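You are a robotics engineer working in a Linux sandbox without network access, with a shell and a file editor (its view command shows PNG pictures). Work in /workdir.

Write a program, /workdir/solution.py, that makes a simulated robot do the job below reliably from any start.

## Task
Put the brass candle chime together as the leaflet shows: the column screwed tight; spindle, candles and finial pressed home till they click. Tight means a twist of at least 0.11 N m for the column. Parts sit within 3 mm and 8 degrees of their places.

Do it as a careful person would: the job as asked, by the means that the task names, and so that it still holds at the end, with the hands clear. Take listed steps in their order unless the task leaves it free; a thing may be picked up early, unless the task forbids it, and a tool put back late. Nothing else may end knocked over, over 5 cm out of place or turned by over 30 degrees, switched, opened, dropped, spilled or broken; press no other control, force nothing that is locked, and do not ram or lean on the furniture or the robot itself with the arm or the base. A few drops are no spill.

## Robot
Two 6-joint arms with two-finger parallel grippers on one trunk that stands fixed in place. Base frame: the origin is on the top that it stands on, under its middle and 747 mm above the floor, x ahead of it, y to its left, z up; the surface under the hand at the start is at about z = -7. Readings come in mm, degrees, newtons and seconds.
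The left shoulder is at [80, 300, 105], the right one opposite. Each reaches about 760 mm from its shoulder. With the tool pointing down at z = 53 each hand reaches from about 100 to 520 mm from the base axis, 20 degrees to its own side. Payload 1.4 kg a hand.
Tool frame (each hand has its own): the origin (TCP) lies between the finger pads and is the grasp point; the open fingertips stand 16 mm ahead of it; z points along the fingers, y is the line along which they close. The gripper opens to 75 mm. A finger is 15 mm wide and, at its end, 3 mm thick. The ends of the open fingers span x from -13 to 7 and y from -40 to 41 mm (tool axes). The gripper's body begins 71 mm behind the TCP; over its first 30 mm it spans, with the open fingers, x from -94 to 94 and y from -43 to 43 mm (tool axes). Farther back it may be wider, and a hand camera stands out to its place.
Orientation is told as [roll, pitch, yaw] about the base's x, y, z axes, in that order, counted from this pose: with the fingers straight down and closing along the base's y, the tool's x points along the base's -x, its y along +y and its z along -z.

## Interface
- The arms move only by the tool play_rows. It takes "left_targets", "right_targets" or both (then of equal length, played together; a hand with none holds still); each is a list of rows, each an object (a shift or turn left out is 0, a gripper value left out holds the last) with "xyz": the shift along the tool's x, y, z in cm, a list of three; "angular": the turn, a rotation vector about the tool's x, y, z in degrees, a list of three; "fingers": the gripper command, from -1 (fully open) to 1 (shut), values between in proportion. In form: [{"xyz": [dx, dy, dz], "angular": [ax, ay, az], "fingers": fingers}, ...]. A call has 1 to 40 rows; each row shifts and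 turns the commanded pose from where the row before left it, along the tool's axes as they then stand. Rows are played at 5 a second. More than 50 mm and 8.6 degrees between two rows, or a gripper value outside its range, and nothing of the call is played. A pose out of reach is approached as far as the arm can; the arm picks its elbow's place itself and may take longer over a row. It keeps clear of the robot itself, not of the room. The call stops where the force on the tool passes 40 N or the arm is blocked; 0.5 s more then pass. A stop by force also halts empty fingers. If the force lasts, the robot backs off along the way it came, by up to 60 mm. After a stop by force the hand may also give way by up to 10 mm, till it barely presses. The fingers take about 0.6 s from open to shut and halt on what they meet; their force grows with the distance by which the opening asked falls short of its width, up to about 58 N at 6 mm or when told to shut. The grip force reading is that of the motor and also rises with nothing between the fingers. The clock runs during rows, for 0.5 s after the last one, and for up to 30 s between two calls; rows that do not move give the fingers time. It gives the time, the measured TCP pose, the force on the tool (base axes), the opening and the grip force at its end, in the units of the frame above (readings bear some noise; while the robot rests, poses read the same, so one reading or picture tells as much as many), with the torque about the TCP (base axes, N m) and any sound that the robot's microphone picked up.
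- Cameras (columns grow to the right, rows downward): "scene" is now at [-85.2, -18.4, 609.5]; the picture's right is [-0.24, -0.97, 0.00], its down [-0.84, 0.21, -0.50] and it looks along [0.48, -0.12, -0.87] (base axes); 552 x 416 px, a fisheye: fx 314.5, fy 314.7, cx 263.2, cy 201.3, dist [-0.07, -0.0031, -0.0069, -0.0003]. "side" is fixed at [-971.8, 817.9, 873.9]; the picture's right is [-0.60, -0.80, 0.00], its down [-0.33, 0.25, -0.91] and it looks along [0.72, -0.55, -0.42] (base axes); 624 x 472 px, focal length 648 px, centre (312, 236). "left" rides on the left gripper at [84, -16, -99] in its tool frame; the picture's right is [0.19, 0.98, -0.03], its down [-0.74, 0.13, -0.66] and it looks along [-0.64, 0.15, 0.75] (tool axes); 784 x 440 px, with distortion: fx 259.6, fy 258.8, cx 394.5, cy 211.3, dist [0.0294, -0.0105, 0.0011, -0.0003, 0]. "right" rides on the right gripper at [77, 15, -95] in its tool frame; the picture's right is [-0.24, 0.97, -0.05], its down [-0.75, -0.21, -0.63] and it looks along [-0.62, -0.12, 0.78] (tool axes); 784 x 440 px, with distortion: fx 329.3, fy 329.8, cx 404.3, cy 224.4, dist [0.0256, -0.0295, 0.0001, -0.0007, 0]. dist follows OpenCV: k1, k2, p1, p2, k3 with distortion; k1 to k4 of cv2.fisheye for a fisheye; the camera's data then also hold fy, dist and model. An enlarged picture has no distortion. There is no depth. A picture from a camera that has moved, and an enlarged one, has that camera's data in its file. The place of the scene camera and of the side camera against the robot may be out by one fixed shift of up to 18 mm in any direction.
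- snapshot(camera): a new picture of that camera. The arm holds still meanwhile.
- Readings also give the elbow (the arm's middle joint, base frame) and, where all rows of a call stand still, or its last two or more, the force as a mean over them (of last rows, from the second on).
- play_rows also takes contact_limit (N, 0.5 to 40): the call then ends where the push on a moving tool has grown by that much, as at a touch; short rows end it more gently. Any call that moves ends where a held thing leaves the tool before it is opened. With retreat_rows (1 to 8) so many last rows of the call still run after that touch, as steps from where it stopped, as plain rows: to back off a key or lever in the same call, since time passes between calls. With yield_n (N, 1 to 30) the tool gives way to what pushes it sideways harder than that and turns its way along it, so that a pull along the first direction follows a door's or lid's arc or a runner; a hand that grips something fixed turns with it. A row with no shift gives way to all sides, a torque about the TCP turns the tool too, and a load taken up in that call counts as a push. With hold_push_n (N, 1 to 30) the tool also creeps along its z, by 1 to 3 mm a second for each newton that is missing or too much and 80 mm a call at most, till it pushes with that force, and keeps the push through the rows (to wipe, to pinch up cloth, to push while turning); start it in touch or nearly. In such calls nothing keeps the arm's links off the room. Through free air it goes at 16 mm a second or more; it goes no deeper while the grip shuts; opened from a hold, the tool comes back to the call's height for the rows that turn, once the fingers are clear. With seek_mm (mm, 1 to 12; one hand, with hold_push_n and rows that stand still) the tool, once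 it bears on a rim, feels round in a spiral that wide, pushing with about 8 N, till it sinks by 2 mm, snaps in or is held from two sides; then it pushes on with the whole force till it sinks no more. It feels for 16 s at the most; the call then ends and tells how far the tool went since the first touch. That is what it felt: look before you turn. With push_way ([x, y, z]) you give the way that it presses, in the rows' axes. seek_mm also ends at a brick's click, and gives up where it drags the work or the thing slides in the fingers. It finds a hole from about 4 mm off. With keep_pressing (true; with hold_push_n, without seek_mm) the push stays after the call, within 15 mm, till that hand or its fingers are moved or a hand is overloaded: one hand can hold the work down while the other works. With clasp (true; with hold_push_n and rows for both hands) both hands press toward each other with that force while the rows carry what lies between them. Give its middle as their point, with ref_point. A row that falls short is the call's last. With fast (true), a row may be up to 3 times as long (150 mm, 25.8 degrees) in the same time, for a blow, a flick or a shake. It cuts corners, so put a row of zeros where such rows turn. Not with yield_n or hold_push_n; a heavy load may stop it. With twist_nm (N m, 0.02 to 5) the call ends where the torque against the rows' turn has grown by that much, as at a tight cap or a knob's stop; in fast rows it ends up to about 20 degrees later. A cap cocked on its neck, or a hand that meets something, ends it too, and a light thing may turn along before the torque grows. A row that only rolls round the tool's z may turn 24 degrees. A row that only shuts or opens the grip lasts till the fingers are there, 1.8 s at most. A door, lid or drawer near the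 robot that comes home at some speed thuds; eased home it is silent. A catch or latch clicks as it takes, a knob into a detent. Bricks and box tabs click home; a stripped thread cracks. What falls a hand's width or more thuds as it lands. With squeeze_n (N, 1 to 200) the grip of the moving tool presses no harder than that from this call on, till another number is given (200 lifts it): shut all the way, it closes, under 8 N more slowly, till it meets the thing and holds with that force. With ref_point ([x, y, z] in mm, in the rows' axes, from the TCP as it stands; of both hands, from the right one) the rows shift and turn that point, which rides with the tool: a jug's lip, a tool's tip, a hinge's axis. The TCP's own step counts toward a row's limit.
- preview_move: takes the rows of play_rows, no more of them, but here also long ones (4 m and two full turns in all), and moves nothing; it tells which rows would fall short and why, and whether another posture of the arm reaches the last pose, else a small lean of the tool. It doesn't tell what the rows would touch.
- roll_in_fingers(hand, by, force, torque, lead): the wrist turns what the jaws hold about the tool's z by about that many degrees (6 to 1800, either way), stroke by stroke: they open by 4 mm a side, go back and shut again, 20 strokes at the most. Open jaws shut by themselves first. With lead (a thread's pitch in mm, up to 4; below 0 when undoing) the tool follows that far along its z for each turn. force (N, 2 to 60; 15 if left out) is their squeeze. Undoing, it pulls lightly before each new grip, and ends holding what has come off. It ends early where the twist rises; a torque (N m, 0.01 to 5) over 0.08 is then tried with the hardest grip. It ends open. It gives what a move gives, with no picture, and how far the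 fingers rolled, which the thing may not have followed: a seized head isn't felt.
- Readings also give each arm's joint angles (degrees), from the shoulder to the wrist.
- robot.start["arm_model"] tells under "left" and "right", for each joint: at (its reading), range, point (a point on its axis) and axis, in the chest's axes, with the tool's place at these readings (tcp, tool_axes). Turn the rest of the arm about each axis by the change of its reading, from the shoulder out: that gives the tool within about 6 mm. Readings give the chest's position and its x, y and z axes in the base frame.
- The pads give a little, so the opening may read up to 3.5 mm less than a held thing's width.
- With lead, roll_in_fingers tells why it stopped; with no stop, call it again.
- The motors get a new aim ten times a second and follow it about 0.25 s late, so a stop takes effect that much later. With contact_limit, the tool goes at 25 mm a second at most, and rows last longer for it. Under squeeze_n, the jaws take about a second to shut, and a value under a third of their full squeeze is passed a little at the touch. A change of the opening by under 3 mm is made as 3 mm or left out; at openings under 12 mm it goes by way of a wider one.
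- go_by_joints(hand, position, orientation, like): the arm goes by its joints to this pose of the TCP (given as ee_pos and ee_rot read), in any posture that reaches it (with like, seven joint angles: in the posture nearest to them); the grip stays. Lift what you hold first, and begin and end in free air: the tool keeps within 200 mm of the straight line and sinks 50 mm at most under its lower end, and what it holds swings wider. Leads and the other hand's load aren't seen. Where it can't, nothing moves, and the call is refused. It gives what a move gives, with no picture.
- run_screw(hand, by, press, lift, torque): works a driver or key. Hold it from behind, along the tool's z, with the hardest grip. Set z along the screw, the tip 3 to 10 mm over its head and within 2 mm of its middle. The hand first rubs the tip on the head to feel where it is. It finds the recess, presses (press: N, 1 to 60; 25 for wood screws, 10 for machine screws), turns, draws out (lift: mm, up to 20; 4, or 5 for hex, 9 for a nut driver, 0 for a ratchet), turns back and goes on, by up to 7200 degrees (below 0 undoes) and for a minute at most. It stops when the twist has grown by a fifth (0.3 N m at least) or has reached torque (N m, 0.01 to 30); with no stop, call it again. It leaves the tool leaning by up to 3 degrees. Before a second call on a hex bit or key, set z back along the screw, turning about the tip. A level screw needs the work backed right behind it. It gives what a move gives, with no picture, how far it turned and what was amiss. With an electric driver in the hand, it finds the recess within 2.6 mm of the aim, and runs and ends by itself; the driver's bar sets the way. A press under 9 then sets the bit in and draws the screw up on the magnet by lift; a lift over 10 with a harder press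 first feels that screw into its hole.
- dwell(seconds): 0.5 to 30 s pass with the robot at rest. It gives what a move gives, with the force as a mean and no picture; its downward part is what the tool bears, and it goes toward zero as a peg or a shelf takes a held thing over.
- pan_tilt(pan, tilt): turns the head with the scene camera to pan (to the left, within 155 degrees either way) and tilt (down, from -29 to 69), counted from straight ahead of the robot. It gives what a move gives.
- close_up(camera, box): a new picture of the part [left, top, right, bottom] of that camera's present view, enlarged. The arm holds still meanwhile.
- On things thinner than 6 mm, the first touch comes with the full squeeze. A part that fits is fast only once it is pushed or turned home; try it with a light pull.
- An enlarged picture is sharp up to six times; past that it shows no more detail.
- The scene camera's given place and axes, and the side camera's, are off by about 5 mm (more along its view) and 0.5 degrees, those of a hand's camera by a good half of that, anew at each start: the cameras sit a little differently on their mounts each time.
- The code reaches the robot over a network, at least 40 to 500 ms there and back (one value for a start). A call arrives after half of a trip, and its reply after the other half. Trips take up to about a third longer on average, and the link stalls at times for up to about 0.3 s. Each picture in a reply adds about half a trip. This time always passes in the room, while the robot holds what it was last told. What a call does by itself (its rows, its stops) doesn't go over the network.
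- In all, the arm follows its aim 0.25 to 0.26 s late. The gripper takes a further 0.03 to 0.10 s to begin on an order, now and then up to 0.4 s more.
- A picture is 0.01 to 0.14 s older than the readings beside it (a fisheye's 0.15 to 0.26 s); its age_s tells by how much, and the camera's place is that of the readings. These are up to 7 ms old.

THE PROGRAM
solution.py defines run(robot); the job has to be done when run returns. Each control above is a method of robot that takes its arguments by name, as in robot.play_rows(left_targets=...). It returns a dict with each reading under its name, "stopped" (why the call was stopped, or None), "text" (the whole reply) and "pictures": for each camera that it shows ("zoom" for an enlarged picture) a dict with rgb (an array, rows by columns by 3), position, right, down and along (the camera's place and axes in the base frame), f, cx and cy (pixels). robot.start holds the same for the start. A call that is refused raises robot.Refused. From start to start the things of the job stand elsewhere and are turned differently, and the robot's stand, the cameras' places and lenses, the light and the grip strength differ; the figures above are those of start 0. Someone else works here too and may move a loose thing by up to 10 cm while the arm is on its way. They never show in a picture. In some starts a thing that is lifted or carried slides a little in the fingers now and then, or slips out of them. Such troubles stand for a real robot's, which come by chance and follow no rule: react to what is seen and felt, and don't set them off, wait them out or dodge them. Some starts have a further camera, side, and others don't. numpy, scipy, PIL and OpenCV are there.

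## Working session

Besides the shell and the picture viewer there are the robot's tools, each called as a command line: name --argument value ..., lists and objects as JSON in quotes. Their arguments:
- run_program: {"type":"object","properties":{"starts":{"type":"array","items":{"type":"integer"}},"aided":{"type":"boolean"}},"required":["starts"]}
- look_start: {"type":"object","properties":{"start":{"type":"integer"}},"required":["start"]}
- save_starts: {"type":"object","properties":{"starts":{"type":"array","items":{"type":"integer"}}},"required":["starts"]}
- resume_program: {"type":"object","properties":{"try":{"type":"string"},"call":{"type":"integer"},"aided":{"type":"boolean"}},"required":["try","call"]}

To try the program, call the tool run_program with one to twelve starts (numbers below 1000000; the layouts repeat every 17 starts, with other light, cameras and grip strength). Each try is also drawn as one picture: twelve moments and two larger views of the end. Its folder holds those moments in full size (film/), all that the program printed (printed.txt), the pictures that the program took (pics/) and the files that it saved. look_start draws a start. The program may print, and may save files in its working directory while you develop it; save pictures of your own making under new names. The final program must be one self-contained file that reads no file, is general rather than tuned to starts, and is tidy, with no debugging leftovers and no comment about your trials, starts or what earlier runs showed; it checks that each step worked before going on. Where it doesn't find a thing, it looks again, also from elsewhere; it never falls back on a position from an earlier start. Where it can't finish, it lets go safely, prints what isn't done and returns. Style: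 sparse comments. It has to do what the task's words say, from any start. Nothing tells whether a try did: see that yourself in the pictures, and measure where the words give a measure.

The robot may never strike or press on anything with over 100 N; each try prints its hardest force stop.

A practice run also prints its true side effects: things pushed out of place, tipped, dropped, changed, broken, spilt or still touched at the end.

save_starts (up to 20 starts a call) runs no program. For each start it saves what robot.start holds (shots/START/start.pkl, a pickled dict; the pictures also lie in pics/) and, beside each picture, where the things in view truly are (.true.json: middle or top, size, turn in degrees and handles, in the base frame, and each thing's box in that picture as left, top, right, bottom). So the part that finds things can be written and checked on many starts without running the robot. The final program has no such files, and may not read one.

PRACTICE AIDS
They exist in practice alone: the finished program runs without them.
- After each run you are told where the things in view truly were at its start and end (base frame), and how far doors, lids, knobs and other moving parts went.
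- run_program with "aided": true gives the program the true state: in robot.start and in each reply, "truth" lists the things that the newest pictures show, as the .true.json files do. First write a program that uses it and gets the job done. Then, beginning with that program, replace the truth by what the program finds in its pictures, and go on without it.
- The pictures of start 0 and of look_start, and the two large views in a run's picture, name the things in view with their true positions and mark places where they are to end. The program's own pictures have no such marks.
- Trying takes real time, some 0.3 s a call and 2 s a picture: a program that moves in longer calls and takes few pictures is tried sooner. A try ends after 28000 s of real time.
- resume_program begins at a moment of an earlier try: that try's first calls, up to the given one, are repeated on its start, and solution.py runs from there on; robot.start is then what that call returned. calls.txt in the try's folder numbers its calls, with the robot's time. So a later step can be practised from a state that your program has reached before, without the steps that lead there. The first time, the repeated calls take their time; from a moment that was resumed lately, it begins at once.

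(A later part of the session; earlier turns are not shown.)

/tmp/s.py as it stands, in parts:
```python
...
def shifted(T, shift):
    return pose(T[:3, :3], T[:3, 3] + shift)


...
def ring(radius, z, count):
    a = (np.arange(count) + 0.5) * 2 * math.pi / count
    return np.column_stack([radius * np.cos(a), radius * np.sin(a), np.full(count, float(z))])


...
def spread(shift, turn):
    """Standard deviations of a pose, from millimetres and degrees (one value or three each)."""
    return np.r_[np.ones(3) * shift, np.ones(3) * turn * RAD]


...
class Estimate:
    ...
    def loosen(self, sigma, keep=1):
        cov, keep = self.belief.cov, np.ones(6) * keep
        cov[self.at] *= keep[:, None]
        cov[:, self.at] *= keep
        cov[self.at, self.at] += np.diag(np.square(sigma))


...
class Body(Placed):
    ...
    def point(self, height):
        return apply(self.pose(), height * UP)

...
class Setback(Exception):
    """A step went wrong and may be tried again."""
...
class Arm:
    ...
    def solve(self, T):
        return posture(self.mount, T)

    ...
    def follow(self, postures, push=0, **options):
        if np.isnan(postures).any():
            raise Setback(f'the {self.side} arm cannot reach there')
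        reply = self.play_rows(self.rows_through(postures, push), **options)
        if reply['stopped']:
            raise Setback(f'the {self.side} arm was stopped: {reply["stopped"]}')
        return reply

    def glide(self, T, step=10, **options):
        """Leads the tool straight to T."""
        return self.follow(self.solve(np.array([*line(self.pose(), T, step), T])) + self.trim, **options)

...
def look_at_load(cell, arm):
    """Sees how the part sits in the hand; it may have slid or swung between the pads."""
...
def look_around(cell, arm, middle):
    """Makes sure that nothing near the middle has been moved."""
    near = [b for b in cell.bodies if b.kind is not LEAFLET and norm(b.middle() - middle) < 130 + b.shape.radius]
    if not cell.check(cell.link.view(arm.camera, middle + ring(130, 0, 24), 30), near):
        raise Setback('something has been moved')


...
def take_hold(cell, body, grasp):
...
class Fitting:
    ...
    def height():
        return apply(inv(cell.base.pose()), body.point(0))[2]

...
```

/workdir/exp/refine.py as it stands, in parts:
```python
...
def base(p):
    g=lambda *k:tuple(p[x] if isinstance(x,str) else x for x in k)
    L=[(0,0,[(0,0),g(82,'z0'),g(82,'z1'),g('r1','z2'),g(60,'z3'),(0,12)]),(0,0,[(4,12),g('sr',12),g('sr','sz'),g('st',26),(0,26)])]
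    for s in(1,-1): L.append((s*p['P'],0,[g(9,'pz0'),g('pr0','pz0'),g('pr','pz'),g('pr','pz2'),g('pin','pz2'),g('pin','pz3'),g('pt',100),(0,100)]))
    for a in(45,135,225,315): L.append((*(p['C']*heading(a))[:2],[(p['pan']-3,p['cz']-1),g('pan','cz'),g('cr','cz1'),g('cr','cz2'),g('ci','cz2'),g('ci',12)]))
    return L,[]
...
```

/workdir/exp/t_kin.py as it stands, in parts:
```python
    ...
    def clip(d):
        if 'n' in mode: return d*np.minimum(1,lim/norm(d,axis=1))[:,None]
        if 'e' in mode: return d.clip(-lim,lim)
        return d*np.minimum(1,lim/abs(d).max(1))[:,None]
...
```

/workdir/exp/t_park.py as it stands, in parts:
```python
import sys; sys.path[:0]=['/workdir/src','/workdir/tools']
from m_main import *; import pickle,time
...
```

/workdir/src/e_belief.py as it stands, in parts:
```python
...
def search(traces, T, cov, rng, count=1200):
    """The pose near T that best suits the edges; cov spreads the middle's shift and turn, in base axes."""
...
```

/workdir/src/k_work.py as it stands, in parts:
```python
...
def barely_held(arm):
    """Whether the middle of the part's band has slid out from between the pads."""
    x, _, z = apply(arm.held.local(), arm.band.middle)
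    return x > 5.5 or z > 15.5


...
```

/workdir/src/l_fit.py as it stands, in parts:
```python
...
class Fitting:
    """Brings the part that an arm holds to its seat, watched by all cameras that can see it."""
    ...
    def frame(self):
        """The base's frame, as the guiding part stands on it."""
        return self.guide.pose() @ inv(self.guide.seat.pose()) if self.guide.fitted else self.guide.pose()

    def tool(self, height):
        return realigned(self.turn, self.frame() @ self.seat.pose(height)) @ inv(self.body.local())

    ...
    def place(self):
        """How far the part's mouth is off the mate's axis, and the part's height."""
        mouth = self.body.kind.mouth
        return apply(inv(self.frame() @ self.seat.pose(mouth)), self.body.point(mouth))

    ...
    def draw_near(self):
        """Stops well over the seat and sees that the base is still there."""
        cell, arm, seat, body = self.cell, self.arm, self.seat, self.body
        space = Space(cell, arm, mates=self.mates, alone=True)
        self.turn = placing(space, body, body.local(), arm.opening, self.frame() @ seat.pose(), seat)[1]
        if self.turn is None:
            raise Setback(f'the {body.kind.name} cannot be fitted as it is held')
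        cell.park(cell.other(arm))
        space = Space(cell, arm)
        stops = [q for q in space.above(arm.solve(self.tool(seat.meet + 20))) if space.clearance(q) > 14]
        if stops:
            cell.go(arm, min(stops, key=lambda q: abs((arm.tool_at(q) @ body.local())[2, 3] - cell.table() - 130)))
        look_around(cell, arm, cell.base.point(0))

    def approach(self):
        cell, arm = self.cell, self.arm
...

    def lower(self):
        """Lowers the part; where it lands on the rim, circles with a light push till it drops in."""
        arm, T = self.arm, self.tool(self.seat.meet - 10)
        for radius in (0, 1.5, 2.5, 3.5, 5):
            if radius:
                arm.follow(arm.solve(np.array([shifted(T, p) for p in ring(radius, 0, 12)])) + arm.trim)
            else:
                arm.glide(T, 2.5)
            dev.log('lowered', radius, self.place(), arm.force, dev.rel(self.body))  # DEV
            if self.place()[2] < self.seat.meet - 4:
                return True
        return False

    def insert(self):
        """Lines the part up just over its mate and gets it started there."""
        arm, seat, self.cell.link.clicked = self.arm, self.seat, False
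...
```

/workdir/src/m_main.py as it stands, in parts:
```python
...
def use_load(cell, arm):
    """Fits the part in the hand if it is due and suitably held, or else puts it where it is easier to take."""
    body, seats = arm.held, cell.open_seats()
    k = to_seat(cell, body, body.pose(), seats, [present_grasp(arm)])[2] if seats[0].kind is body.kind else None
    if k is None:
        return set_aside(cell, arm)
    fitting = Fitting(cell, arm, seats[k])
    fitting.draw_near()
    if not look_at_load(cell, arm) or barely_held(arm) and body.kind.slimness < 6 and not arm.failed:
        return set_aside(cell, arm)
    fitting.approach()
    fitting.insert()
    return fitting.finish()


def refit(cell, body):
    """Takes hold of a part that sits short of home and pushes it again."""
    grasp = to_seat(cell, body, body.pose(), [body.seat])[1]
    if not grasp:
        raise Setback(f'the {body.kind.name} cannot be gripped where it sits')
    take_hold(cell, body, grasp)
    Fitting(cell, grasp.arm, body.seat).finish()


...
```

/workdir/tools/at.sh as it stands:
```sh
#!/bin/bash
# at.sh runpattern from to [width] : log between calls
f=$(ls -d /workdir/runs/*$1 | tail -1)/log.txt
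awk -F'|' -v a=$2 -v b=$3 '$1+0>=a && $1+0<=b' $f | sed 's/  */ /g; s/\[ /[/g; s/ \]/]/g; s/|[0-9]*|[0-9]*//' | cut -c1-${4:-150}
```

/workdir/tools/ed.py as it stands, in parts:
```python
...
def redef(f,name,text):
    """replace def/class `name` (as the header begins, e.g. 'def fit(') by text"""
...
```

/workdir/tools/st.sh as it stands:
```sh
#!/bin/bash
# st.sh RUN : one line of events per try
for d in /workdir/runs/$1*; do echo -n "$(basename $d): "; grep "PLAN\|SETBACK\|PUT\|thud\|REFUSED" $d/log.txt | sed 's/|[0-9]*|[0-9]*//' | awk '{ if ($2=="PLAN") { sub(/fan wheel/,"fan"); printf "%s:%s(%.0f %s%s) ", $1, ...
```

```bash
cd /workdir; for k in 102 108 110 107; do bash tools/st.sh 050_start$k; done; bash tools/at.sh 050_start110 60 200 150 | grep -v "sight #\|settle" | head -70
```

```text
050_start102: 62:col(6 r-54) 309:spi(5 r-12) 354:bel(1 r12) 408:bel(3 r46) 452:can(2 r12) 501:can(1 r12) 552:can(3 r24) 605:can(1 r0) 664:car(2 r24) 707:fan(1 r24) 765:fin(7 r-24) [779  finial cannot be fitted as it is held] [780  finial cannot be fitted as it is held] [781  finial cannot be fitted as it is held] [782  finial cannot be fitted as it is held] [783  finial cannot be fitted as it is held] [784  finial cannot be fitted as it is held] [785  finial cannot be fitted as it is held] [786  finial cannot be fitted as it is held] 787:PUT-finial 804:fin(2 r24) 848|2026|80
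050_start108: 56:col(12 r-62) 70:PUT-column 86:col(3 r-46) 270:spi(5 r-24) 323:bel(2 l-12) 371:bel(1 l-12) 421:can(1 l12) 470:can(2 l0) 540:can(2 l0) 588:can(2 l12) 648:car(1 l36) 694:fan(2 r36) [744  fan wheel is not home yet] [757  fingers missed fan wheel] 801:fin(10 r72) [815  right arm stopped in row 5 (right hand): held thing lef] 823:fin(12 r72) 862|1838|104
050_start110: 57:col(6 l-54) [150  column does not go in] 333:spi(5 r-24) [337  there is too little room round spindle] 342:spi(6 r-12) 396:bel(1 l-12) 442:bel(3 l-36) 493:can(2 l0) 547:can(2 l-12) 606:can(3 l24) 656:can(4 r46) 710:car(1 r24) 754:fan(1 r24) 801:fin(8 r-46) 849|1763|66
050_start107: 57:col(8 r-46) 242:spi(5 r-24) 288:bel(1 l-12) 339:bel(3 r36) 389:can(2 l0) 440:can(2 l12) 494:can(3 l-12) 556:can(3 r36) 604:car(5 r-36) 651:fan(1 r36) 694:fin(9 r54) [698  there is too little room round finial] 703:fin(12 r72) 757|1767|62
66 grasp miss [-0.7 1.78 1.17]
69 grasp miss [0.52 0.55 -0.2]
70 closed 13.50 15 [-0.5 1. 0.3]
72 in hand [-0.43 0.65 0.48 -0.18 -0.33 -0.24] 13.50
82 measured 3 [0.24 2.43 51.91] true r2 h52 y36 t1
88 measured 3 [-1.14 -1.21 32.16] true r1 h32 y36 t0
95 measured 3 [-1.76 -0.99 32.82] true r1 h33 y36 t0
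102 measured 3 [-0.32 -0.11 31.67] true r0 h32 y36 t0
103 lowered 0 [-2.38 1.67 25.09] [-2.7 2.2 0.9] true r2 h26 y35 t1
104 lowered 1.50 [-2.07 2.27 25.55] [0.6 -0.4 -1.3] true r2 h26 y35 t2
105 lowered 2.50 [-2.72 1.9 25.24] [-0.1 -0.7 -0.1] true r2 h26 y35 t1
106 lowered 3.50 [-2.77 2.95 25.11] [-2. 0.4 -0.9] true r4 h26 y35 t1
107 lowered 5 [-2. 4.55 25.62] [-2. -0.5 -0.8] true r4 h26 y35 t1
113 measured 3 [-0.96 -1.23 32.55] true r1 h33 y35 t0
117 measured 3 [1.27 0.58 31.56] true r2 h32 y35 t0
121 measured 3 [-1.68 -0.73 31.38] true r1 h32 y36 t0
122 lowered 0 [-1.7 1.72 25.49] [0.5 0.2 0.2] true r2 h26 y36 t1
123 lowered 1.50 [-1.86 3.38 25.34] [-0.9 1.1 -0.5] true r3 h26 y36 t1
124 lowered 2.50 [-2.12 3.21 25.33] [-1.6 0.9 -2.] true r3 h26 y36 t1
125 lowered 3.50 [-1.9 4.1 25.63] [-0.8 0.7 -0.2] true r4 h26 y35 t1
126 lowered 5 [-2.89 4.46 25.54] [-2.2 0.7 -1.6] true r5 h26 y35 t1
134 measured 3 [-1.74 0.37 31.47] true r1 h32 y35 t0
138 measured 3 [-2.16 -1.01 32.16] true r2 h32 y36 t0
144 measured 3 [0.65 0.98 31.59] true r1 h32 y35 t0
145 lowered 0 [-0.53 2.83 25.9] [1.5 -0.1 -0.3] true r2 h26 y35 t1
146 lowered 1.50 [-1.03 2.34 25.87] [-2.3 0.1 -1.5] true r2 h26 y36 t1
147 lowered 2.50 [-1. 3.64 25.55] [-1.2 0.8 -1.4] true r3 h26 y36 t1
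148 lowered 3.50 [-1.09 4.21 25.57] [-0.2 -0.1 -1.4] true r3 h26 y36 t1
149 lowered 5 [-2.24 6.85 25.95] [0.9 0.4 -0.2] true r7 h26 y35 t1
150 SETBACK the column does not go in
151 CHECKPOINT held
163 measured 3 [-1.4 3.46 53.51] true r3 h54 y24 t1
170 measured 3 [-1.76 0.93 32.06] true r1 h32 y24 t0
175 measured 3 [-0.69 -0.9 30.69] true r1 h31 y25 t0
179 measured 3 [-0.73 0.43 30.99] true r0 h31 y25 t0
180 lowered 0 [-0.41 0.37 22.38] [0.1 -0.4 -1.2] true r0 h23 y25 t0
181 lowered 1.50 [0.19 0.07 15.87] [-2.2 -0.7 -2.4] true r0 h16 y25 t0
183 pushed 2 [0.19 0.33 15.39] [0.7 0.8 -0.3] true r0 h16 y25 t0
184 seated [0.39 0.2 15.9] true r0 h16 y25 t0
186 opened [0.3 0.51 0.02] [0.6 0.2 -0.3]
190 measured 3 [-0.02 0.01 15.81] true r0 h16 y25 t0
190 CHECKPOINT next
200 grasp miss [-1.05 -0.2 0.11]
```

```bash
cd /workdir && python3 - <<'EOF'
import glob,re,collections,numpy as np
meet=dict(column=26,spindle=97,bell=86,candle=27.6,carousel=157,fan=193,finial=193)
R=collections.defaultdict(list)
for f in sorted(glob.glob('runs/04[4-7]*/log.txt')+glob.glob('runs/050*/log.txt')):
    kind=None;cur=None
    for l in open(f):
        w=l.split()
        if len(w)<2: continue
        if w[1]=='PLAN': kind=w[2]
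        if w[1]=='measured': before=np.array(re.search(r'\[(.*?)\]',l)[1].split(),float)
        if w[1]=='lowered':
            p=np.array(re.search(r'\[(.*?)\]',l)[1].split(),float); r=float(w[2])
            if r==0: cur=dict(f=f[5:-8],n=w[0].split('|')[0],b=before,p=[p]); R[kind].append(cur)
            else: cur['p'].append(p)
for k,L in R.items():
    n=[len(c['p'])-1 if c['p'][-1][2]<meet[k]-4 else 9 for c in L]
    print(k,len(L),sorted(collections.Counter(n).items()))
    for c,m in zip(L,n):
        if m>=2: print('    ',c['f'],c['n'],m,'before',c['b'][:2].round(1),' '.join(str((p-[0,0,meet[k]]).round(1)) for p in c['p'][:3]))
EOF
```

```text
column 36 [(0, 17), (1, 6), (2, 2), (3, 1), (4, 3), (9, 7)]
     044_start44 125 2 before [0.3 0.8] [ 3.2 -3.7 -1.5] [ 2.6 -3.4 -3.3] [ 0.4 -2.9 -5.7]
     044_start47 146 3 before [0.6 0.3] [-1.9  1.8 -0.8] [-5.   0.4 -0.4] [-5.8 -0.4 -0.3]
     045_start49 121 9 before [-0.8 -0.3] [-1.1 -1.2 -0.4] [-0.8 -1.4 -0.5] [-0.6 -1.5 -0.4]
     046_start51 161 4 before [-0.5  0.3] [-2.  -1.3 -0.6] [-2.2 -2.6 -0.4] [-2.8 -4.4 -0.5]
     046_start52 87 4 before [ 0.3 -0.4] [ 1.7 -1.6  0. ] [ 2.7 -2.4 -0.3] [ 3.1 -2.6 -0.1]
     046_start54 128 9 before [0.4 0.4] [-1.4  2.6 -0.4] [-1.7  3.  -0.4] [-2.9  3.1 -0.4]
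     046_start56 89 2 before [0.6 0.1] [ 0.9 -2.  -1.6] [ 1.2 -2.3 -1.9] [  1.   -0.4 -10.4]
     050_start102 104 9 before [1.2 2.4] [ 3.9 -1.1 -0.9] [ 4.7 -3.3 -0.8] [ 4.9 -3.5 -0.9]
     050_start102 130 9 before [0.9 2.3] [ 3.8 -3.  -0.8] [ 4.1 -3.4 -0.6] [ 3.6 -4.2 -0.4]
     050_start107 89 4 before [-0.2  0.4] [ 0.  -2.9 -0.7] [ 0.1 -3.  -0.9] [ 0.6 -4.1 -0.9]
     050_start110 103 9 before [-0.3 -0.1] [-2.4  1.7 -0.9] [-2.1  2.3 -0.4] [-2.7  1.9 -0.8]
     050_start110 122 9 before [-1.7 -0.7] [-1.7  1.7 -0.5] [-1.9  3.4 -0.7] [-2.1  3.2 -0.7]
     050_start110 145 9 before [0.6 1. ] [-0.5  2.8 -0.1] [-1.   2.3 -0.1] [-1.   3.6 -0.4]
spindle 28 [(0, 27), (9, 1)]
     046_start54 331 9 before [ 0.6 -0.3] [-0.3 -2.1 -0. ] [-0.6 -2.   0. ] [-0.9 -2.  -0.1]
bell 55 [(0, 54), (9, 1)]
     047_start64 601 9 before [ 0.1 -1.3] [-5.   1.5 -0.1] [-5.3  0.9 -0.2] [-6.4  0.6 -0.2]
candle 110 [(0, 100), (1, 2), (2, 2), (4, 1), (9, 5)]
     044_start36 504 4 before [0.5 0.4] [0.3 2.3 0.3] [ 0.8  2.1 -0.1] [0.6 1.8 0.2]
     046_start52 548 2 before [-12.   -4.1] [-12.6  -5.5   1.3] [-12.4  -5.8   1.3] [-12.8  -7.2  -5. ]
     046_start54 578 9 before [0.1 0.2] [-2.1  0.3 -0.6] [-2.9  0.9 -0.2] [-3.1  1.5 -0.2]
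     046_start54 735 9 before [0.5 0.7] [-1.1  2.8  0.2] [-1.4  2.5  0.2] [-2.5  2.8  0. ]
     047_start63 504 9 before [-0.7  0.4] [-1.1 -1.2 -0.3] [-0.8 -1.5 -0.2] [-1.2 -1.8 -0.1]
     047_start64 825 2 before [ 0.8 -0.2] [1.4 0.3 0.1] [ 1.2 -0.5 -0.2] [-0.9 -0.2 -6.8]
     050_start108 501 9 before [ 0.7 -0.6] [ 0.2 -1.4 -0.4] [-0.  -1.1 -0.6] [ 0.2 -1.4 -0.7]
     050_start111 656 9 before [ 0.7 -0.2] [ 1.3 -1.1  0.3] [ 2.5 -0.8 -0.2] [ 0.9 -1.4  0.1]
carousel 21 [(0, 21)]
fan 24 [(0, 24)]
finial 19 [(0, 19)]
```

```bash
cd /workdir && bash tools/at.sh 050_start108 712 801 150 | grep -v "sight #\|settle" | head -50; bash tools/at.sh 050_start110 333 343 150
```

```text
716 measured 3 [3.98 -2.17 208.78] true r4 h207 y-170 t1
722 measured 3 [0.2 -1.26 198.63] true r1 h199 y-170 t0
727 measured 3 [0.55 -0.99 198.05] true r1 h198 y-162 t0
734 measured 3 [-0.03 -1.18 201.22] true r1 h201 y-170 t1
735 lowered 0 [0.58 0.21 182.22] [0.3 0.2 0.2] true r0 h182 y-170 t0
737 pushed 2 [-0.02 -0.38 172.85] [1.1 -1. 2.5] true r0 h171 y-169 t2
738 seated [-0.24 -0.26 173.21] true r1 h172 y-169 t2
740 opened [-1.07 0.9 -0.02] [0.7 -0.3 -0.6]
744 measured 3 [-0.28 -0.23 171.34] true r0 h168 y-170 t4
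744 SETBACK the fan wheel is not home yet
745 CHECKPOINT next
756 grasp miss [-0.18 0.41 1.02]
757 closed 3.40 16 [-0.4 0.3 1.8]
757 SETBACK the fingers missed the fan wheel
766 CHECKPOINT scene
766 fallen scores [0.55 0.57 0.54 0.21 0.15 0.11 0.11 0.12]
769 fallen #589 s/fan e:0.88(256,0.98)
769 fallen #590 l/fan e:0.89(248,0.95)
769 fallen #591 r/fan e:0.84(200,0.77) 0.85 off [0.3 0.3 0.1] tilt 0/0
769 fallen #592 s/fan e:0.84(255,0.98)
769 fallen #593 l/fan e:0.78(245,0.94)
769 fallen #594 r/fan e:0.63(216,0.83) 0.73 off [0.3 0.2 -8.9] tilt 180/0
776 CHECKPOINT next
787 grasp miss [-0.25 0.74 0.95]
788 closed 14.80 16 [-0.8 0.4 0.]
790 pushed 2 [0.54 0.13 154.4] [0.2 0.9 2.5] true r0 h155 y-166 t0
791 seated [0.99 0.61 154.8] true r0 h155 y-166 t0
793 opened [0.72 -0.79 0.99] [0.3 1.2 -0.1]
796 measured 2 [0.46 -0.28 154.78] true r0 h155 y-165 t0
801 CHECKPOINT next
801 PLAN finial 9.66 right 72 18.80 16 3.28 off [-0.6 -0.9 0.1] tilt 85/84 [0. 0. 35.] 0
333 identify #216 s/cand:0.88(135,0.81) 0.84 0.85 1.00 off [-0.7 0.7 2.8] tilt 0/0
333 CHECKPOINT next
333 PLAN spindle 5.07 right -24 14 16 1.64 off [-6.4 3.8 0.2] tilt 4/3 [0. 0. 35.] 0
336 sight #217 r/spin:0.83(173,1.00) [4.3 -3.3 0.9] [2. 1.8 1.7] 0.23
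337 sight #218 r/base:0.81(128,0.42) [-5.8 0.4 2.2] [1.8 1.4 1.5] 0.33
337 sight #219 r/parto:0.86(138,0.47) [-0.7 0.6 1.] [1.5 1.3 1.4] 0.00
337 sight #220 r/fan e:0.93(245,0.42) [-0. 0.3 0.8] [1.2 1.1 1.5] 0.00
337 SETBACK there is too little room round the spindle
342 CHECKPOINT next
342 PLAN spindle 5.52 right -12 14 16 2.80 off [-4.7 3. 0.2] tilt 4/3 [0. 0. 35.] 0
```

```bash
cd /workdir && python3 - <<'EOF'
import sys; sys.path.insert(0,'/workdir/tools'); from ed import *
redef('l_fit.py','def lower(','''
    def lower(self):
        """Lowers the part; where it lands on the rim, circles toward the hole with a light push till it drops in."""
        arm, T = self.arm, self.tool(self.seat.meet - 10)
        for radius in (0, 1.5, 2.5, 3, 3.5):
            if radius:
                T = shifted(T, -self.frame()[:3, :2] @ np.clip(self.place()[:2], -2, 2))
                arm.follow(arm.solve(np.array([*(shifted(T, p) for p in ring(radius, 0, 12)), T])) + arm.trim)
            else:
                arm.glide(T, 2.5)
            dev.log('lowered', radius, self.place(), arm.force, dev.rel(self.body))  # DEV
            if self.place()[2] < self.seat.meet - 4:
                return True
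        return False
''')
sub('l_fit.py','''"""Stops well over the seat and sees that the base is still there."""''','''"""Stops well over the seat and sees that the base is still there; False if the grip doesn't suit."""''')
sub('l_fit.py','''            raise Setback(f'the {body.kind.name} cannot be fitted as it is held')
''','''            return False
''')
sub('l_fit.py','''        look_around(cell, arm, cell.base.point(0))
''','''        look_around(cell, arm, cell.base.point(0))
        return look_at_load(cell, arm) and not (barely_held(arm) and body.kind.slimness < 6 and not arm.failed)
''')
sub('m_main.py','''    fitting.draw_near()
    if not look_at_load(cell, arm) or barely_held(arm) and body.kind.slimness < 6 and not arm.failed:
''','''    if not fitting.draw_near():
''')
sub('m_main.py','''    take_hold(cell, body, grasp)
    Fitting(''','''    body.estimate.loosen(spread((0, 0, abs(cell.height(body) - body.seat.home) / 2), 0))
    take_hold(cell, body, grasp)
    Fitting(''')
EOF
sed -n 15,42p src/m_main.py; python3 tools/build.py /tmp/s.py -u; cat solution.py
```

```text
def use_load(cell, arm):
    """Fits the part in the hand if it is due and suitably held, or else puts it where it is easier to take."""
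    body, seats = arm.held, cell.open_seats()
    k = to_seat(cell, body, body.pose(), seats, [present_grasp(arm)])[2] if seats[0].kind is body.kind else None
    if k is None:
        return set_aside(cell, arm)
    fitting = Fitting(cell, arm, seats[k])
    if not fitting.draw_near():
        return set_aside(cell, arm)
    fitting.approach()
    fitting.insert()
    return fitting.finish()


def refit(cell, body):
    """Takes hold of a part that sits short of home and pushes it again."""
    grasp = to_seat(cell, body, body.pose(), [body.seat])[1]
    if not grasp:
        raise Setback(f'the {body.kind.name} cannot be gripped where it sits')
    body.estimate.loosen(spread((0, 0, abs(cell.height(body) - body.seat.home) / 2), 0))
    take_hold(cell, body, grasp)
    Fitting(cell, grasp.arm, body.seat).finish()


def boxed_in(cell, body):
    """Whether the growing chime would leave no easy way to take this later part."""
unused run
unused numpy
unused __len__
2490 lines
import sys; sys.path.insert(0,'/workdir/src')
import m_main,dev
def run(robot):
    m_main.run(dev.Tap(robot))
```

```bash
cd /workdir && python3 tools/build.py /workdir/solution.py >/dev/null && cp solution.py v/build_051.py && rm -rf v/src_051 && cp -r src v/src_051 && rm -rf runs/048_*/pics && wc -l solution.py
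```

```text
2489 solution.py
```

run_program --starts '[112,113,114,115,116,117,118,119]'

```text
start 112: the program ran to its end; ended at 1459 s after 773 calls; force stops 0; side effects: none; picture: runs/051_start112/film.png
truly, at the start (base frame, mm): chime base middle [257.0, -62.0, 42.0], turned -82.0 degrees; boat carousel middle [152.0, -398.0, 37.0], turned -48.0 degrees; fan wheel middle [332.0, -346.0, 12.0], turned -23.0 degrees; bell middle [196.0, 136.0, 15.0], turned -90.0 degrees; bell middle [182.0, 67.0, 11.0], turned 126.0 degrees; column middle [331.0, -517.0, 4.0], turned -157.0 degrees; spindle middle [358.0, -234.0, 57.0], turned -91.0 degrees; finial middle [217.0, -197.0, 9.0], turned 135.0 degrees; chime candle middle [220.0, 211.0, 42.0], turned 119.0 degrees; chime candle middle [325.0, 198.0, 42.0], turned 11.0 degrees; chime candle middle [232.0, 95.0, 42.0], turned -173.0 degrees; chime candle middle [303.0, 111.0, 42.0], turned 24.0 degrees; brass parts board middle [281.0, -312.0, 4.0], turned -91.0 degrees; candle board middle [305.0, 156.0, 4.0], turned -92.0 degrees; leaflet middle [542.0, -125.0, 124.0], turned -92.0 degrees; yellow napkin middle [301.0, 582.0, 7.0], its own corners [[188.0, 634.0, -4.0], [219.0, 545.0, -8.0], [352.0, 483.0, -6.0], [336.0, 638.0, -4.0]], 33% lying open
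truly, at the end (base frame, mm): chime base middle [257.0, -61.0, 42.0], turned -83.0 degrees; boat carousel middle [256.0, -62.0, 107.0], turned -85.0 degrees; fan wheel middle [257.0, -62.0, 159.0], turned 32.0 degrees; bell middle [263.0, -115.0, 78.0], turned -1.0 degrees; bell middle [249.0, -8.0, 78.0], turned -62.0 degrees; column middle [257.0, -61.0, 46.0], turned -156.0 degrees; spindle middle [257.0, -61.0, 128.0], turned 111.0 degrees; finial middle [257.0, -61.0, 191.0], turned 77.0 degrees; chime candle middle [207.0, -23.0, 46.0], turned -44.0 degrees; chime candle middle [218.0, -111.0, 46.0], turned -112.0 degrees; chime candle middle [306.0, -100.0, 46.0], turned 65.0 degrees; chime candle middle [295.0, -12.0, 46.0], turned 10.0 degrees; orange t-shirt middle [132.0, -725.0, 27.0], its own corners (two of the hem, then the upper outer ends) [[86.0, -728.0, -5.0], [126.0, -737.0, -7.0], [174.0, -799.0, -7.0], [116.0, -622.0, -7.0]], the middle of its top edge [186.0, -713.0, -2.0], 20% lying open; yellow napkin middle [301.0, 582.0, 7.0], its own corners [[188.0, 634.0, -4.0], [219.0, 545.0, -8.0], [352.0, 483.0, -6.0], [336.0, 638.0, -4.0]], 33% lying open; brass parts board middle [281.0, -312.0, 4.0], turned -91.0 degrees
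Setback: the bell is not where it was
The chime is put together.

start 113: the program ran to its end; ended at 1272 s after 765 calls; force stops 0; side effects: none; picture: runs/051_start113/film.png
truly, at the start (base frame, mm): chime base middle [346.0, 13.0, 42.0], turned 179.0 degrees; boat carousel middle [189.0, -253.0, 40.0], turned 114.0 degrees; fan wheel middle [317.0, -285.0, 12.0], turned -12.0 degrees; bell middle [402.0, 436.0, 7.0], turned 92.0 degrees; bell middle [191.0, 7.0, 7.0], turned 145.0 degrees; column middle [114.0, -94.0, 5.0], turned -36.0 degrees; spindle middle [361.0, -173.0, 57.0], turned -103.0 degrees; finial middle [241.0, -61.0, 2.0], turned 163.0 degrees; chime candle middle [314.0, 320.0, 43.0], turned -58.0 degrees; chime candle middle [392.0, 288.0, 43.0], turned 102.0 degrees; chime candle middle [326.0, 220.0, 43.0], turned -125.0 degrees; chime candle middle [394.0, 228.0, 43.0], turned -17.0 degrees; candle board middle [402.0, 253.0, 4.0], turned -99.0 degrees; brass parts board middle [270.0, -235.0, 4.0], turned -103.0 degrees; leaflet middle [556.0, -85.0, 125.0], turned -105.0 degrees; yellow napkin middle [493.0, 649.0, 8.0], its own corners [[393.0, 723.0, -3.0], [405.0, 630.0, -7.0], [522.0, 541.0, -5.0], [539.0, 697.0, -3.0]], 33% lying open
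truly, at the end (base frame, mm): chime base middle [346.0, 14.0, 42.0], turned 179.0 degrees; boat carousel middle [346.0, 14.0, 108.0], turned 122.0 degrees; fan wheel middle [345.0, 13.0, 160.0], turned 99.0 degrees; bell middle [399.0, 13.0, 78.0], turned 41.0 degrees; bell middle [292.0, 15.0, 78.0], turned 22.0 degrees; column middle [346.0, 14.0, 47.0], turned 175.0 degrees; spindle middle [346.0, 14.0, 129.0], turned 49.0 degrees; finial middle [346.0, 14.0, 192.0], turned 161.0 degrees; chime candle middle [301.0, -29.0, 47.0], turned 163.0 degrees; chime candle middle [389.0, -31.0, 47.0], turned 50.0 degrees; chime candle middle [303.0, 59.0, 47.0], turned 79.0 degrees; chime candle middle [391.0, 57.0, 47.0], turned -32.0 degrees; orange t-shirt middle [57.0, -594.0, 28.0], its own corners (two of the hem, then the upper outer ends) [[11.0, -588.0, -5.0], [49.0, -605.0, -6.0], [83.0, -675.0, -7.0], [63.0, -490.0, -7.0]], the middle of its top edge [112.0, -594.0, -1.0], 20% lying open
Setback: the carousel is not where it was
The chime is put together.

start 114: the program ran to its end; ended at 1422 s after 764 calls; force stops 0; side effects: none; picture: runs/051_start114/film.png
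truly, at the start (base frame, mm): chime base middle [397.0, -108.0, 44.0], turned -95.0 degrees; boat carousel middle [125.0, -452.0, 20.0], turned -79.0 degrees; fan wheel middle [393.0, -435.0, 14.0], turned -136.0 degrees; bell middle [385.0, 307.0, 9.0], turned -25.0 degrees; bell middle [470.0, 37.0, 9.0], turned -35.0 degrees; column middle [213.0, -170.0, 6.0], turned 22.0 degrees; spindle middle [421.0, -292.0, 59.0], turned -93.0 degrees; finial middle [175.0, -267.0, 3.0], turned -94.0 degrees; chime candle middle [282.0, 211.0, 44.0], turned 43.0 degrees; chime candle middle [342.0, 211.0, 44.0], turned 19.0 degrees; chime candle middle [244.0, 142.0, 44.0], turned -115.0 degrees; chime candle middle [298.0, 105.0, 44.0], turned -31.0 degrees; brass parts board middle [342.0, -368.0, 6.0], turned -93.0 degrees; candle board middle [334.0, 146.0, 6.0], turned -108.0 degrees; yellow napkin middle [344.0, 546.0, 9.0], its own corners [[229.0, 593.0, -2.0], [264.0, 505.0, -6.0], [400.0, 449.0, -3.0], [377.0, 603.0, -2.0]], 33% lying open; leaflet middle [616.0, -100.0, 126.0], turned -92.0 degrees
truly, at the end (base frame, mm): chime base middle [397.0, -108.0, 44.0], turned -95.0 degrees; boat carousel middle [397.0, -107.0, 109.0], turned 68.0 degrees; fan wheel middle [397.0, -108.0, 161.0], turned -58.0 degrees; bell middle [402.0, -54.0, 80.0], turned -52.0 degrees; bell middle [392.0, -161.0, 80.0], turned 77.0 degrees; column middle [397.0, -108.0, 48.0], turned -145.0 degrees; spindle middle [397.0, -108.0, 130.0], turned 159.0 degrees; finial middle [397.0, -108.0, 193.0], turned 156.0 degrees; chime candle middle [437.0, -155.0, 48.0], turned 105.0 degrees; chime candle middle [357.0, -60.0, 48.0], turned 21.0 degrees; chime candle middle [349.0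, -148.0, 48.0], turned -21.0 degrees; chime candle middle [445.0, -68.0, 48.0], turned -101.0 degrees; orange t-shirt middle [235.0, -767.0, 29.0], its own corners (two of the hem, then the upper outer ends) [[189.0, -773.0, -3.0], [230.0, -779.0, -5.0], [280.0, -839.0, -5.0], [214.0, -665.0, -5.0]], the middle of its top edge [288.0, -753.0, 0.0], 20% lying open; yellow napkin middle [344.0, 546.0, 9.0], its own corners [[229.0, 593.0, -2.0], [264.0, 505.0, -6.0], [400.0, 449.0, -3.0], [377.0, 603.0, -2.0]], 33% lying open; brass parts board middle [341.0, -367.0, 6.0], turned -93.0 degrees
Setback: the column is not where it was
The chime is put together.

start 115: the program ran to its end; ended at 1287 s after 757 calls; force stops 0; side effects: none; picture: runs/051_start115/film.png
truly, at the start (base frame, mm): chime base middle [365.0, -6.0, 46.0], turned -30.0 degrees; boat carousel middle [238.0, -296.0, 44.0], turned 51.0 degrees; fan wheel middle [359.0, -323.0, 16.0], turned -30.0 degrees; bell middle [191.0, 245.0, 11.0], turned 80.0 degrees; bell middle [463.0, 133.0, 19.0], turned -131.0 degrees; column middle [143.0, -151.0, 8.0], turned 6.0 degrees; spindle middle [413.0, -196.0, 61.0], turned -92.0 degrees; finial middle [326.0, -420.0, 6.0], turned -103.0 degrees; chime candle middle [339.0, 277.0, 46.0], turned -128.0 degrees; chime candle middle [417.0, 256.0, 46.0], turned 29.0 degrees; chime candle middle [322.0, 168.0, 46.0], turned -174.0 degrees; chime candle middle [388.0, 147.0, 46.0], turned 23.0 degrees; brass parts board middle [335.0, -273.0, 8.0], turned -92.0 degrees; candle board middle [402.0, 190.0, 8.0], turned -108.0 degrees; yellow napkin middle [459.0, 615.0, 11.0], its own corners [[353.0, 680.0, 0.0], [373.0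, 588.0, -4.0], [497.0, 510.0, -1.0], [500.0, 666.0, 0.0]], 33% lying open; leaflet middle [617.0, -22.0, 128.0], turned -97.0 degrees
truly, at the end (base frame, mm): chime base middle [365.0, -6.0, 46.0], turned -30.0 degrees; boat carousel middle [365.0, -7.0, 111.0], turned 35.0 degrees; fan wheel middle [365.0, -7.0, 163.0], turned 97.0 degrees; bell middle [319.0, 21.0, 82.0], turned -118.0 degrees; bell middle [411.0, -34.0, 82.0], turned -144.0 degrees; column middle [365.0, -6.0, 50.0], turned -149.0 degrees; spindle middle [365.0, -6.0, 132.0], turned 141.0 degrees; finial middle [365.0, -6.0, 195.0], turned -177.0 degrees; chime candle middle [349.0, 54.0, 50.0], turned -115.0 degrees; chime candle middle [305.0, -22.0, 50.0], turned -110.0 degrees; chime candle middle [425.0, 9.0, 50.0], turned 43.0 degrees; chime candle middle [381.0, -67.0, 50.0], turned 136.0 degrees; orange t-shirt middle [129.0, -661.0, 31.0], its own corners (two of the hem, then the upper outer ends) [[83.0, -659.0, -1.0], [122.0, -672.0, -3.0], [162.0, -740.0, -3.0], [126.0, -557.0, -3.0]], the middle of its top edge [184.0, -656.0, 3.0], 20% lying open; yellow napkin middle [459.0, 615.0, 11.0], its own corners [[353.0, 680.0, 0.0], [373.0, 588.0, -4.0], [497.0, 510.0, -1.0], [500.0, 666.0, 0.0]], 33% lying open
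The chime is put together.

start 116: the program ran to its end; ended at 1250 s after 737 calls; force stops 0; side effects: none; picture: runs/051_start116/film.png
truly, at the start (base frame, mm): chime base middle [317.0, -4.0, 43.0], turned -95.0 degrees; boat carousel middle [156.0, -96.0, 33.0], turned -51.0 degrees; fan wheel middle [442.0, -259.0, 13.0], turned -2.0 degrees; bell middle [370.0, 339.0, 16.0], turned -166.0 degrees; bell middle [170.0, 232.0, 8.0], turned 101.0 degrees; column middle [390.0, -385.0, 9.0], turned -28.0 degrees; spindle middle [448.0, -144.0, 58.0], turned -81.0 degrees; finial middle [505.0, -98.0, 3.0], turned -5.0 degrees; chime candle middle [237.0, 287.0, 44.0], turned 65.0 degrees; chime candle middle [294.0, 315.0, 44.0], turned 149.0 degrees; chime candle middle [253.0, 199.0, 44.0], turned 166.0 degrees; chime candle middle [332.0, 187.0, 44.0], turned 120.0 degrees; brass parts board middle [387.0, -235.0, 5.0], turned -81.0 degrees; candle board middle [314.0, 256.0, 5.0], turned -79.0 degrees; leaflet middle [609.0, 58.0, 126.0], turned -83.0 degrees; orange t-shirt middle [337.0, -654.0, 29.0], its own corners (two of the hem, then the upper outer ends) [[293.0, -667.0, -4.0], [334.0, -667.0, -5.0], [393.0, -718.0, -6.0], [301.0, -556.0, -6.0]], the middle of its top edge [387.0, -632.0, 0.0], 20% lying open
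truly, at the end (base frame, mm): chime base middle [318.0, -4.0, 43.0], turned -96.0 degrees; boat carousel middle [318.0, -4.0, 109.0], turned -46.0 degrees; fan wheel middle [318.0, -5.0, 161.0], turned -59.0 degrees; bell middle [313.0, -58.0, 79.0], turned -93.0 degrees; bell middle [323.0, 50.0, 79.0], turned -103.0 degrees; column middle [318.0, -4.0, 48.0], turned 164.0 degrees; spindle middle [318.0, -4.0, 130.0], turned -50.0 degrees; finial middle [318.0, -4.0, 193.0], turned 13.0 degrees; chime candle middle [366.0, 35.0, 48.0], turned -178.0 degrees; chime candle middle [269.0, -44.0, 48.0], turned -37.0 degrees; chime candle middle [278.0, 44.0, 48.0], turned -116.0 degrees; chime candle middle [357.0, -52.0, 48.0], turned 70.0 degrees; yellow napkin middle [242.0, 660.0, 9.0], its own corners [[121.0, 689.0, -2.0], [169.0, 607.0, -6.0], [312.0, 573.0, -4.0], [265.0, 722.0, -2.0]], 33% lying open; orange t-shirt middle [337.0, -654.0, 29.0], its own corners (two of the hem, then the upper outer ends) [[293.0, -667.0, -4.0], [334.0, -667.0, -5.0], [393.0, -718.0, -6.0], [301.0, -556.0, -6.0]], the middle of its top edge [387.0, -632.0, 0.0], 20% lying open
The chime is put together.

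start 117: the program ran to its end; ended at 1429 s after 697 calls; force stops 0; side effects: none; picture: runs/051_start117/film.png
truly, at the start (base frame, mm): chime base middle [346.0, 51.0, 45.0], turned -97.0 degrees; boat carousel middle [148.0, -188.0, 38.0], turned 118.0 degrees; fan wheel middle [318.0, -265.0, 15.0], turned 45.0 degrees; bell middle [459.0, 304.0, 18.0], turned -71.0 degrees; bell middle [476.0, 145.0, 10.0], turned 173.0 degrees; column middle [111.0, -13.0, 8.0], turned 175.0 degrees; spindle middle [369.0, -150.0, 60.0], turned -105.0 degrees; finial middle [289.0, -42.0, 5.0], turned 169.0 degrees; chime candle middle [298.0, 335.0, 46.0], turned 154.0 degrees; chime candle middle [362.0, 326.0, 46.0], turned 174.0 degrees; chime candle middle [263.0, 252.0, 46.0], turned 102.0 degrees; chime candle middle [327.0, 224.0, 46.0], turned 131.0 degrees; candle board middle [345.0, 266.0, 7.0], turned -113.0 degrees; brass parts board middle [276.0, -209.0, 7.0], turned -105.0 degrees; leaflet middle [599.0, 45.0, 128.0], turned -99.0 degrees; orange t-shirt middle [104.0, -574.0, 30.0], its own corners (two of the hem, then the upper outer ends) [[58.0, -572.0, -2.0], [97.0, -586.0, -4.0], [137.0, -653.0, -4.0], [102.0, -470.0, -4.0]], the middle of its top edge [159.0, -570.0, 2.0], 20% lying open
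truly, at the end (base frame, mm): chime base middle [346.0, 52.0, 45.0], turned -98.0 degrees; boat carousel middle [346.0, 52.0, 110.0], turned 138.0 degrees; fan wheel middle [345.0, 52.0, 162.0], turned 20.0 degrees; bell middle [339.0, -2.0, 81.0], turned -124.0 degrees; bell middle [352.0, 105.0, 81.0], turned 146.0 degrees; column middle [346.0, 52.0, 50.0], turned -105.0 degrees; spindle middle [346.0, 52.0, 131.0], turned 137.0 degrees; finial middle [346.0, 52.0, 195.0], turned 176.0 degrees; chime candle middle [395.0, 89.0, 50.0], turned 145.0 degrees; chime candle middle [296.0, 14.0, 50.0], turned 25.0 degrees; chime candle middle [384.0, 2.0, 50.0], turned 60.0 degrees; chime candle middle [308.0, 101.0, 50.0], turned 160.0 degrees; orange t-shirt middle [104.0, -574.0, 30.0], its own corners (two of the hem, then the upper outer ends) [[58.0, -572.0, -2.0], [97.0, -586.0, -4.0], [137.0, -653.0, -4.0], [102.0, -470.0, -4.0]], the middle of its top edge [159.0, -570.0, 2.0], 20% lying open; yellow napkin middle [439.0, 700.0, 11.0], its own corners [[334.0, 766.0, -1.0], [353.0, 673.0, -4.0], [477.0, 595.0, -2.0], [481.0, 751.0, -1.0]], 33% lying open
The chime is put together.

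start 118: the program ran to its end; ended at 1212 s after 715 calls; force stops 0; side effects: none; picture: runs/051_start118/film.png
truly, at the start (base frame, mm): chime base middle [351.0, -75.0, 44.0], turned -160.0 degrees; boat carousel middle [210.0, -314.0, 42.0], turned 15.0 degrees; fan wheel middle [324.0, -432.0, 14.0], turned -38.0 degrees; bell middle [387.0, 155.0, 17.0], turned -117.0 degrees; bell middle [418.0, 68.0, 9.0], turned 153.0 degrees; column middle [136.0, -168.0, 6.0], turned -99.0 degrees; spindle middle [371.0, -294.0, 59.0], turned 23.0 degrees; finial middle [274.0, -201.0, 3.0], turned -138.0 degrees; chime candle middle [213.0, 207.0, 45.0], turned -75.0 degrees; chime candle middle [283.0, 206.0, 45.0], turned 86.0 degrees; chime candle middle [206.0, 138.0, 45.0], turned -97.0 degrees; chime candle middle [293.0, 100.0, 45.0], turned 96.0 degrees; brass parts board middle [291.0, -366.0, 6.0], turned -94.0 degrees; candle board middle [282.0, 161.0, 6.0], turned -91.0 degrees; yellow napkin middle [360.0, 556.0, 10.0], its own corners [[248.0, 610.0, -2.0], [277.0, 520.0, -5.0], [408.0, 455.0, -3.0], [396.0, 611.0, -2.0]], 33% lying open; leaflet middle [570.0, -52.0, 127.0], turned -98.0 degrees
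truly, at the end (base frame, mm): chime base middle [352.0, -75.0, 44.0], turned -160.0 degrees; boat carousel middle [352.0, -75.0, 109.0], turned 17.0 degrees; fan wheel middle [352.0, -75.0, 161.0], turned -10.0 degrees; bell middle [403.0, -56.0, 80.0], turned -115.0 degrees; bell middle [301.0, -93.0, 80.0], turned -109.0 degrees; column middle [352.0, -75.0, 49.0], turned 63.0 degrees; spindle middle [352.0, -75.0, 130.0], turned -150.0 degrees; finial middle [352.0, -75.0, 194.0], turned -173.0 degrees; chime candle middle [408.0, -101.0, 49.0], turned -62.0 degrees; chime candle middle [325.0, -131.0, 49.0], turned 82.0 degrees; chime candle middle [378.0, -18.0, 49.0], turned 148.0 degrees; chime candle middle [295.0, -48.0, 49.0], turned -79.0 degrees; orange t-shirt middle [159.0, -747.0, 29.0], its own corners (two of the hem, then the upper outer ends) [[112.0, -749.0, -3.0], [153.0, -758.0, -5.0], [199.0, -822.0, -5.0], [146.0, -643.0, -5.0]], the middle of its top edge [213.0, -736.0, 1.0], 20% lying open; yellow napkin middle [360.0, 556.0, 10.0], its own corners [[248.0, 610.0, -2.0], [277.0, 520.0, -5.0], [408.0, 455.0, -3.0], [396.0, 611.0, -2.0]], 33% lying open; brass parts board middle [291.0, -366.0, 6.0], turned -94.0 degrees
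The chime is put together.

start 119: the program ran to its end; ended at 1309 s after 762 calls; force stops 0; side effects: none; picture: runs/051_start119/film.png
truly, at the start (base frame, mm): chime base middle [267.0, -133.0, 43.0], turned 76.0 degrees; boat carousel middle [148.0, -434.0, 33.0], turned -176.0 degrees; fan wheel middle [325.0, -442.0, 13.0], turned -73.0 degrees; bell middle [357.0, 238.0, 8.0], turned 14.0 degrees; bell middle [339.0, 19.0, 16.0], turned -107.0 degrees; column middle [105.0, -534.0, 5.0], turned -136.0 degrees; spindle middle [359.0, -294.0, 58.0], turned -84.0 degrees; finial middle [276.0, -251.0, 9.0], turned 92.0 degrees; chime candle middle [192.0, 123.0, 43.0], turned 101.0 degrees; chime candle middle [249.0, 136.0, 43.0], turned -118.0 degrees; chime candle middle [177.0, 47.0, 43.0], turned 120.0 degrees; chime candle middle [243.0, 28.0, 43.0], turned -95.0 degrees; brass parts board middle [293.0, -381.0, 5.0], turned -84.0 degrees; leaflet middle [529.0, -116.0, 125.0], turned -84.0 degrees; candle board middle [248.0, 91.0, 5.0], turned -91.0 degrees; yellow napkin middle [251.0, 529.0, 8.0], its own corners [[134.0, 572.0, -3.0], [172.0, 485.0, -7.0], [310.0, 434.0, -4.0], [282.0, 587.0, -3.0]], 33% lying open
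truly, at the end (base frame, mm): chime base middle [267.0, -132.0, 43.0], turned 76.0 degrees; boat carousel middle [267.0, -132.0, 108.0], turned 7.0 degrees; fan wheel middle [268.0, -132.0, 160.0], turned -1.0 degrees; bell middle [254.0, -184.0, 79.0], turned 35.0 degrees; bell middle [281.0, -79.0, 79.0], turned -48.0 degrees; column middle [267.0, -132.0, 47.0], turned 152.0 degrees; spindle middle [267.0, -132.0, 129.0], turned 170.0 degrees; finial middle [267.0, -132.0, 192.0], turned -99.0 degrees; chime candle middle [299.0, -186.0, 47.0], turned -57.0 degrees; chime candle middle [321.0, -100.0, 47.0], turned 6.0 degrees; chime candle middle [214.0, -164.0, 47.0], turned 99.0 degrees; chime candle middle [236.0, -79.0, 47.0], turned -42.0 degrees; orange t-shirt middle [184.0, -787.0, 28.0], its own corners (two of the hem, then the upper outer ends) [[139.0, -794.0, -4.0], [180.0, -800.0, -6.0], [232.0, -858.0, -6.0], [161.0, -686.0, -6.0]], the middle of its top edge [237.0, -771.0, -1.0], 20% lying open; yellow napkin middle [251.0, 529.0, 8.0], its own corners [[134.0, 572.0, -3.0], [172.0, 485.0, -7.0], [310.0, 434.0, -4.0], [282.0, 587.0, -3.0]], 33% lying open; brass parts board middle [292.0, -381.0, 5.0], turned -84.0 degrees
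Setback: the spindle did not come up properly
The chime is put together.
```

View /workdir/runs/051_start119/film.png

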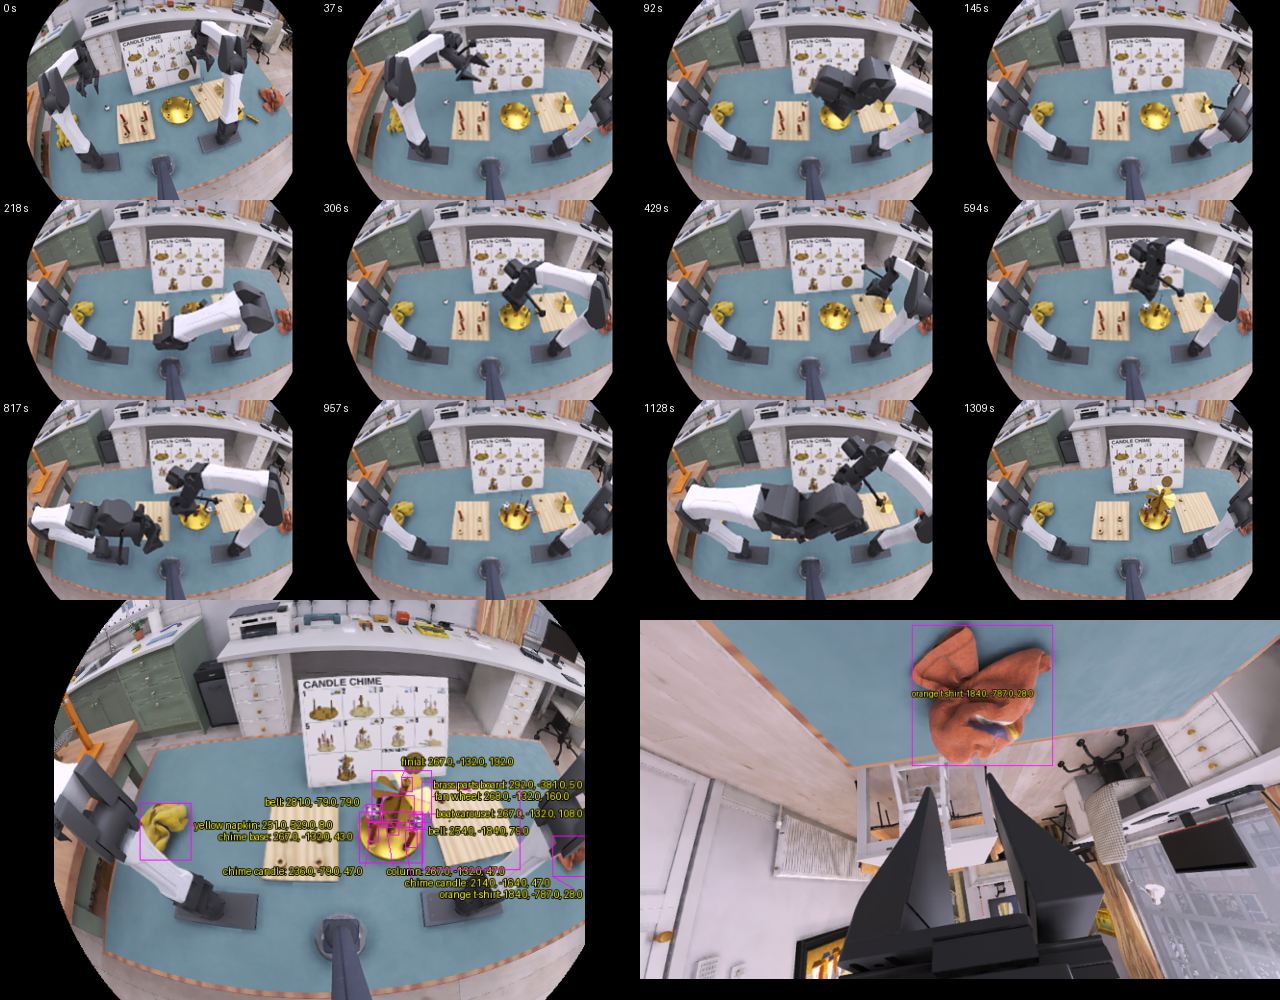

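```bash
cd /workdir; ls runs/051_start119 runs/051_start119/film; head -5 runs/051_start119/calls.txt; grep -c . runs/051_start119/calls.txt; grep -il "thud" runs/051_*/calls.txt; grep -ic "snap)" runs/051_*/calls.txt
```

```text
runs/051_start119:
calls.txt
film
film.png
pics
printed.txt
solution.py

runs/051_start119/film:
00_0s.png
01_37s.png
02_92s.png
03_145s.png
04_218s.png
05_306s.png
06_429s.png
07_594s.png
08_817s.png
09_957s.png
10_1128s.png
11_1309s.png
1 1.3 s pan_tilt
2 1.4 s snapshot
3 7.1 s play_rows
4 12.9 s play_rows
5 12.9 s close_up
762
runs/051_start112/calls.txt:0
runs/051_start113/calls.txt:0
runs/051_start114/calls.txt:0
runs/051_start115/calls.txt:0
runs/051_start116/calls.txt:0
runs/051_start117/calls.txt:0
runs/051_start118/calls.txt:0
runs/051_start119/calls.txt:0
```

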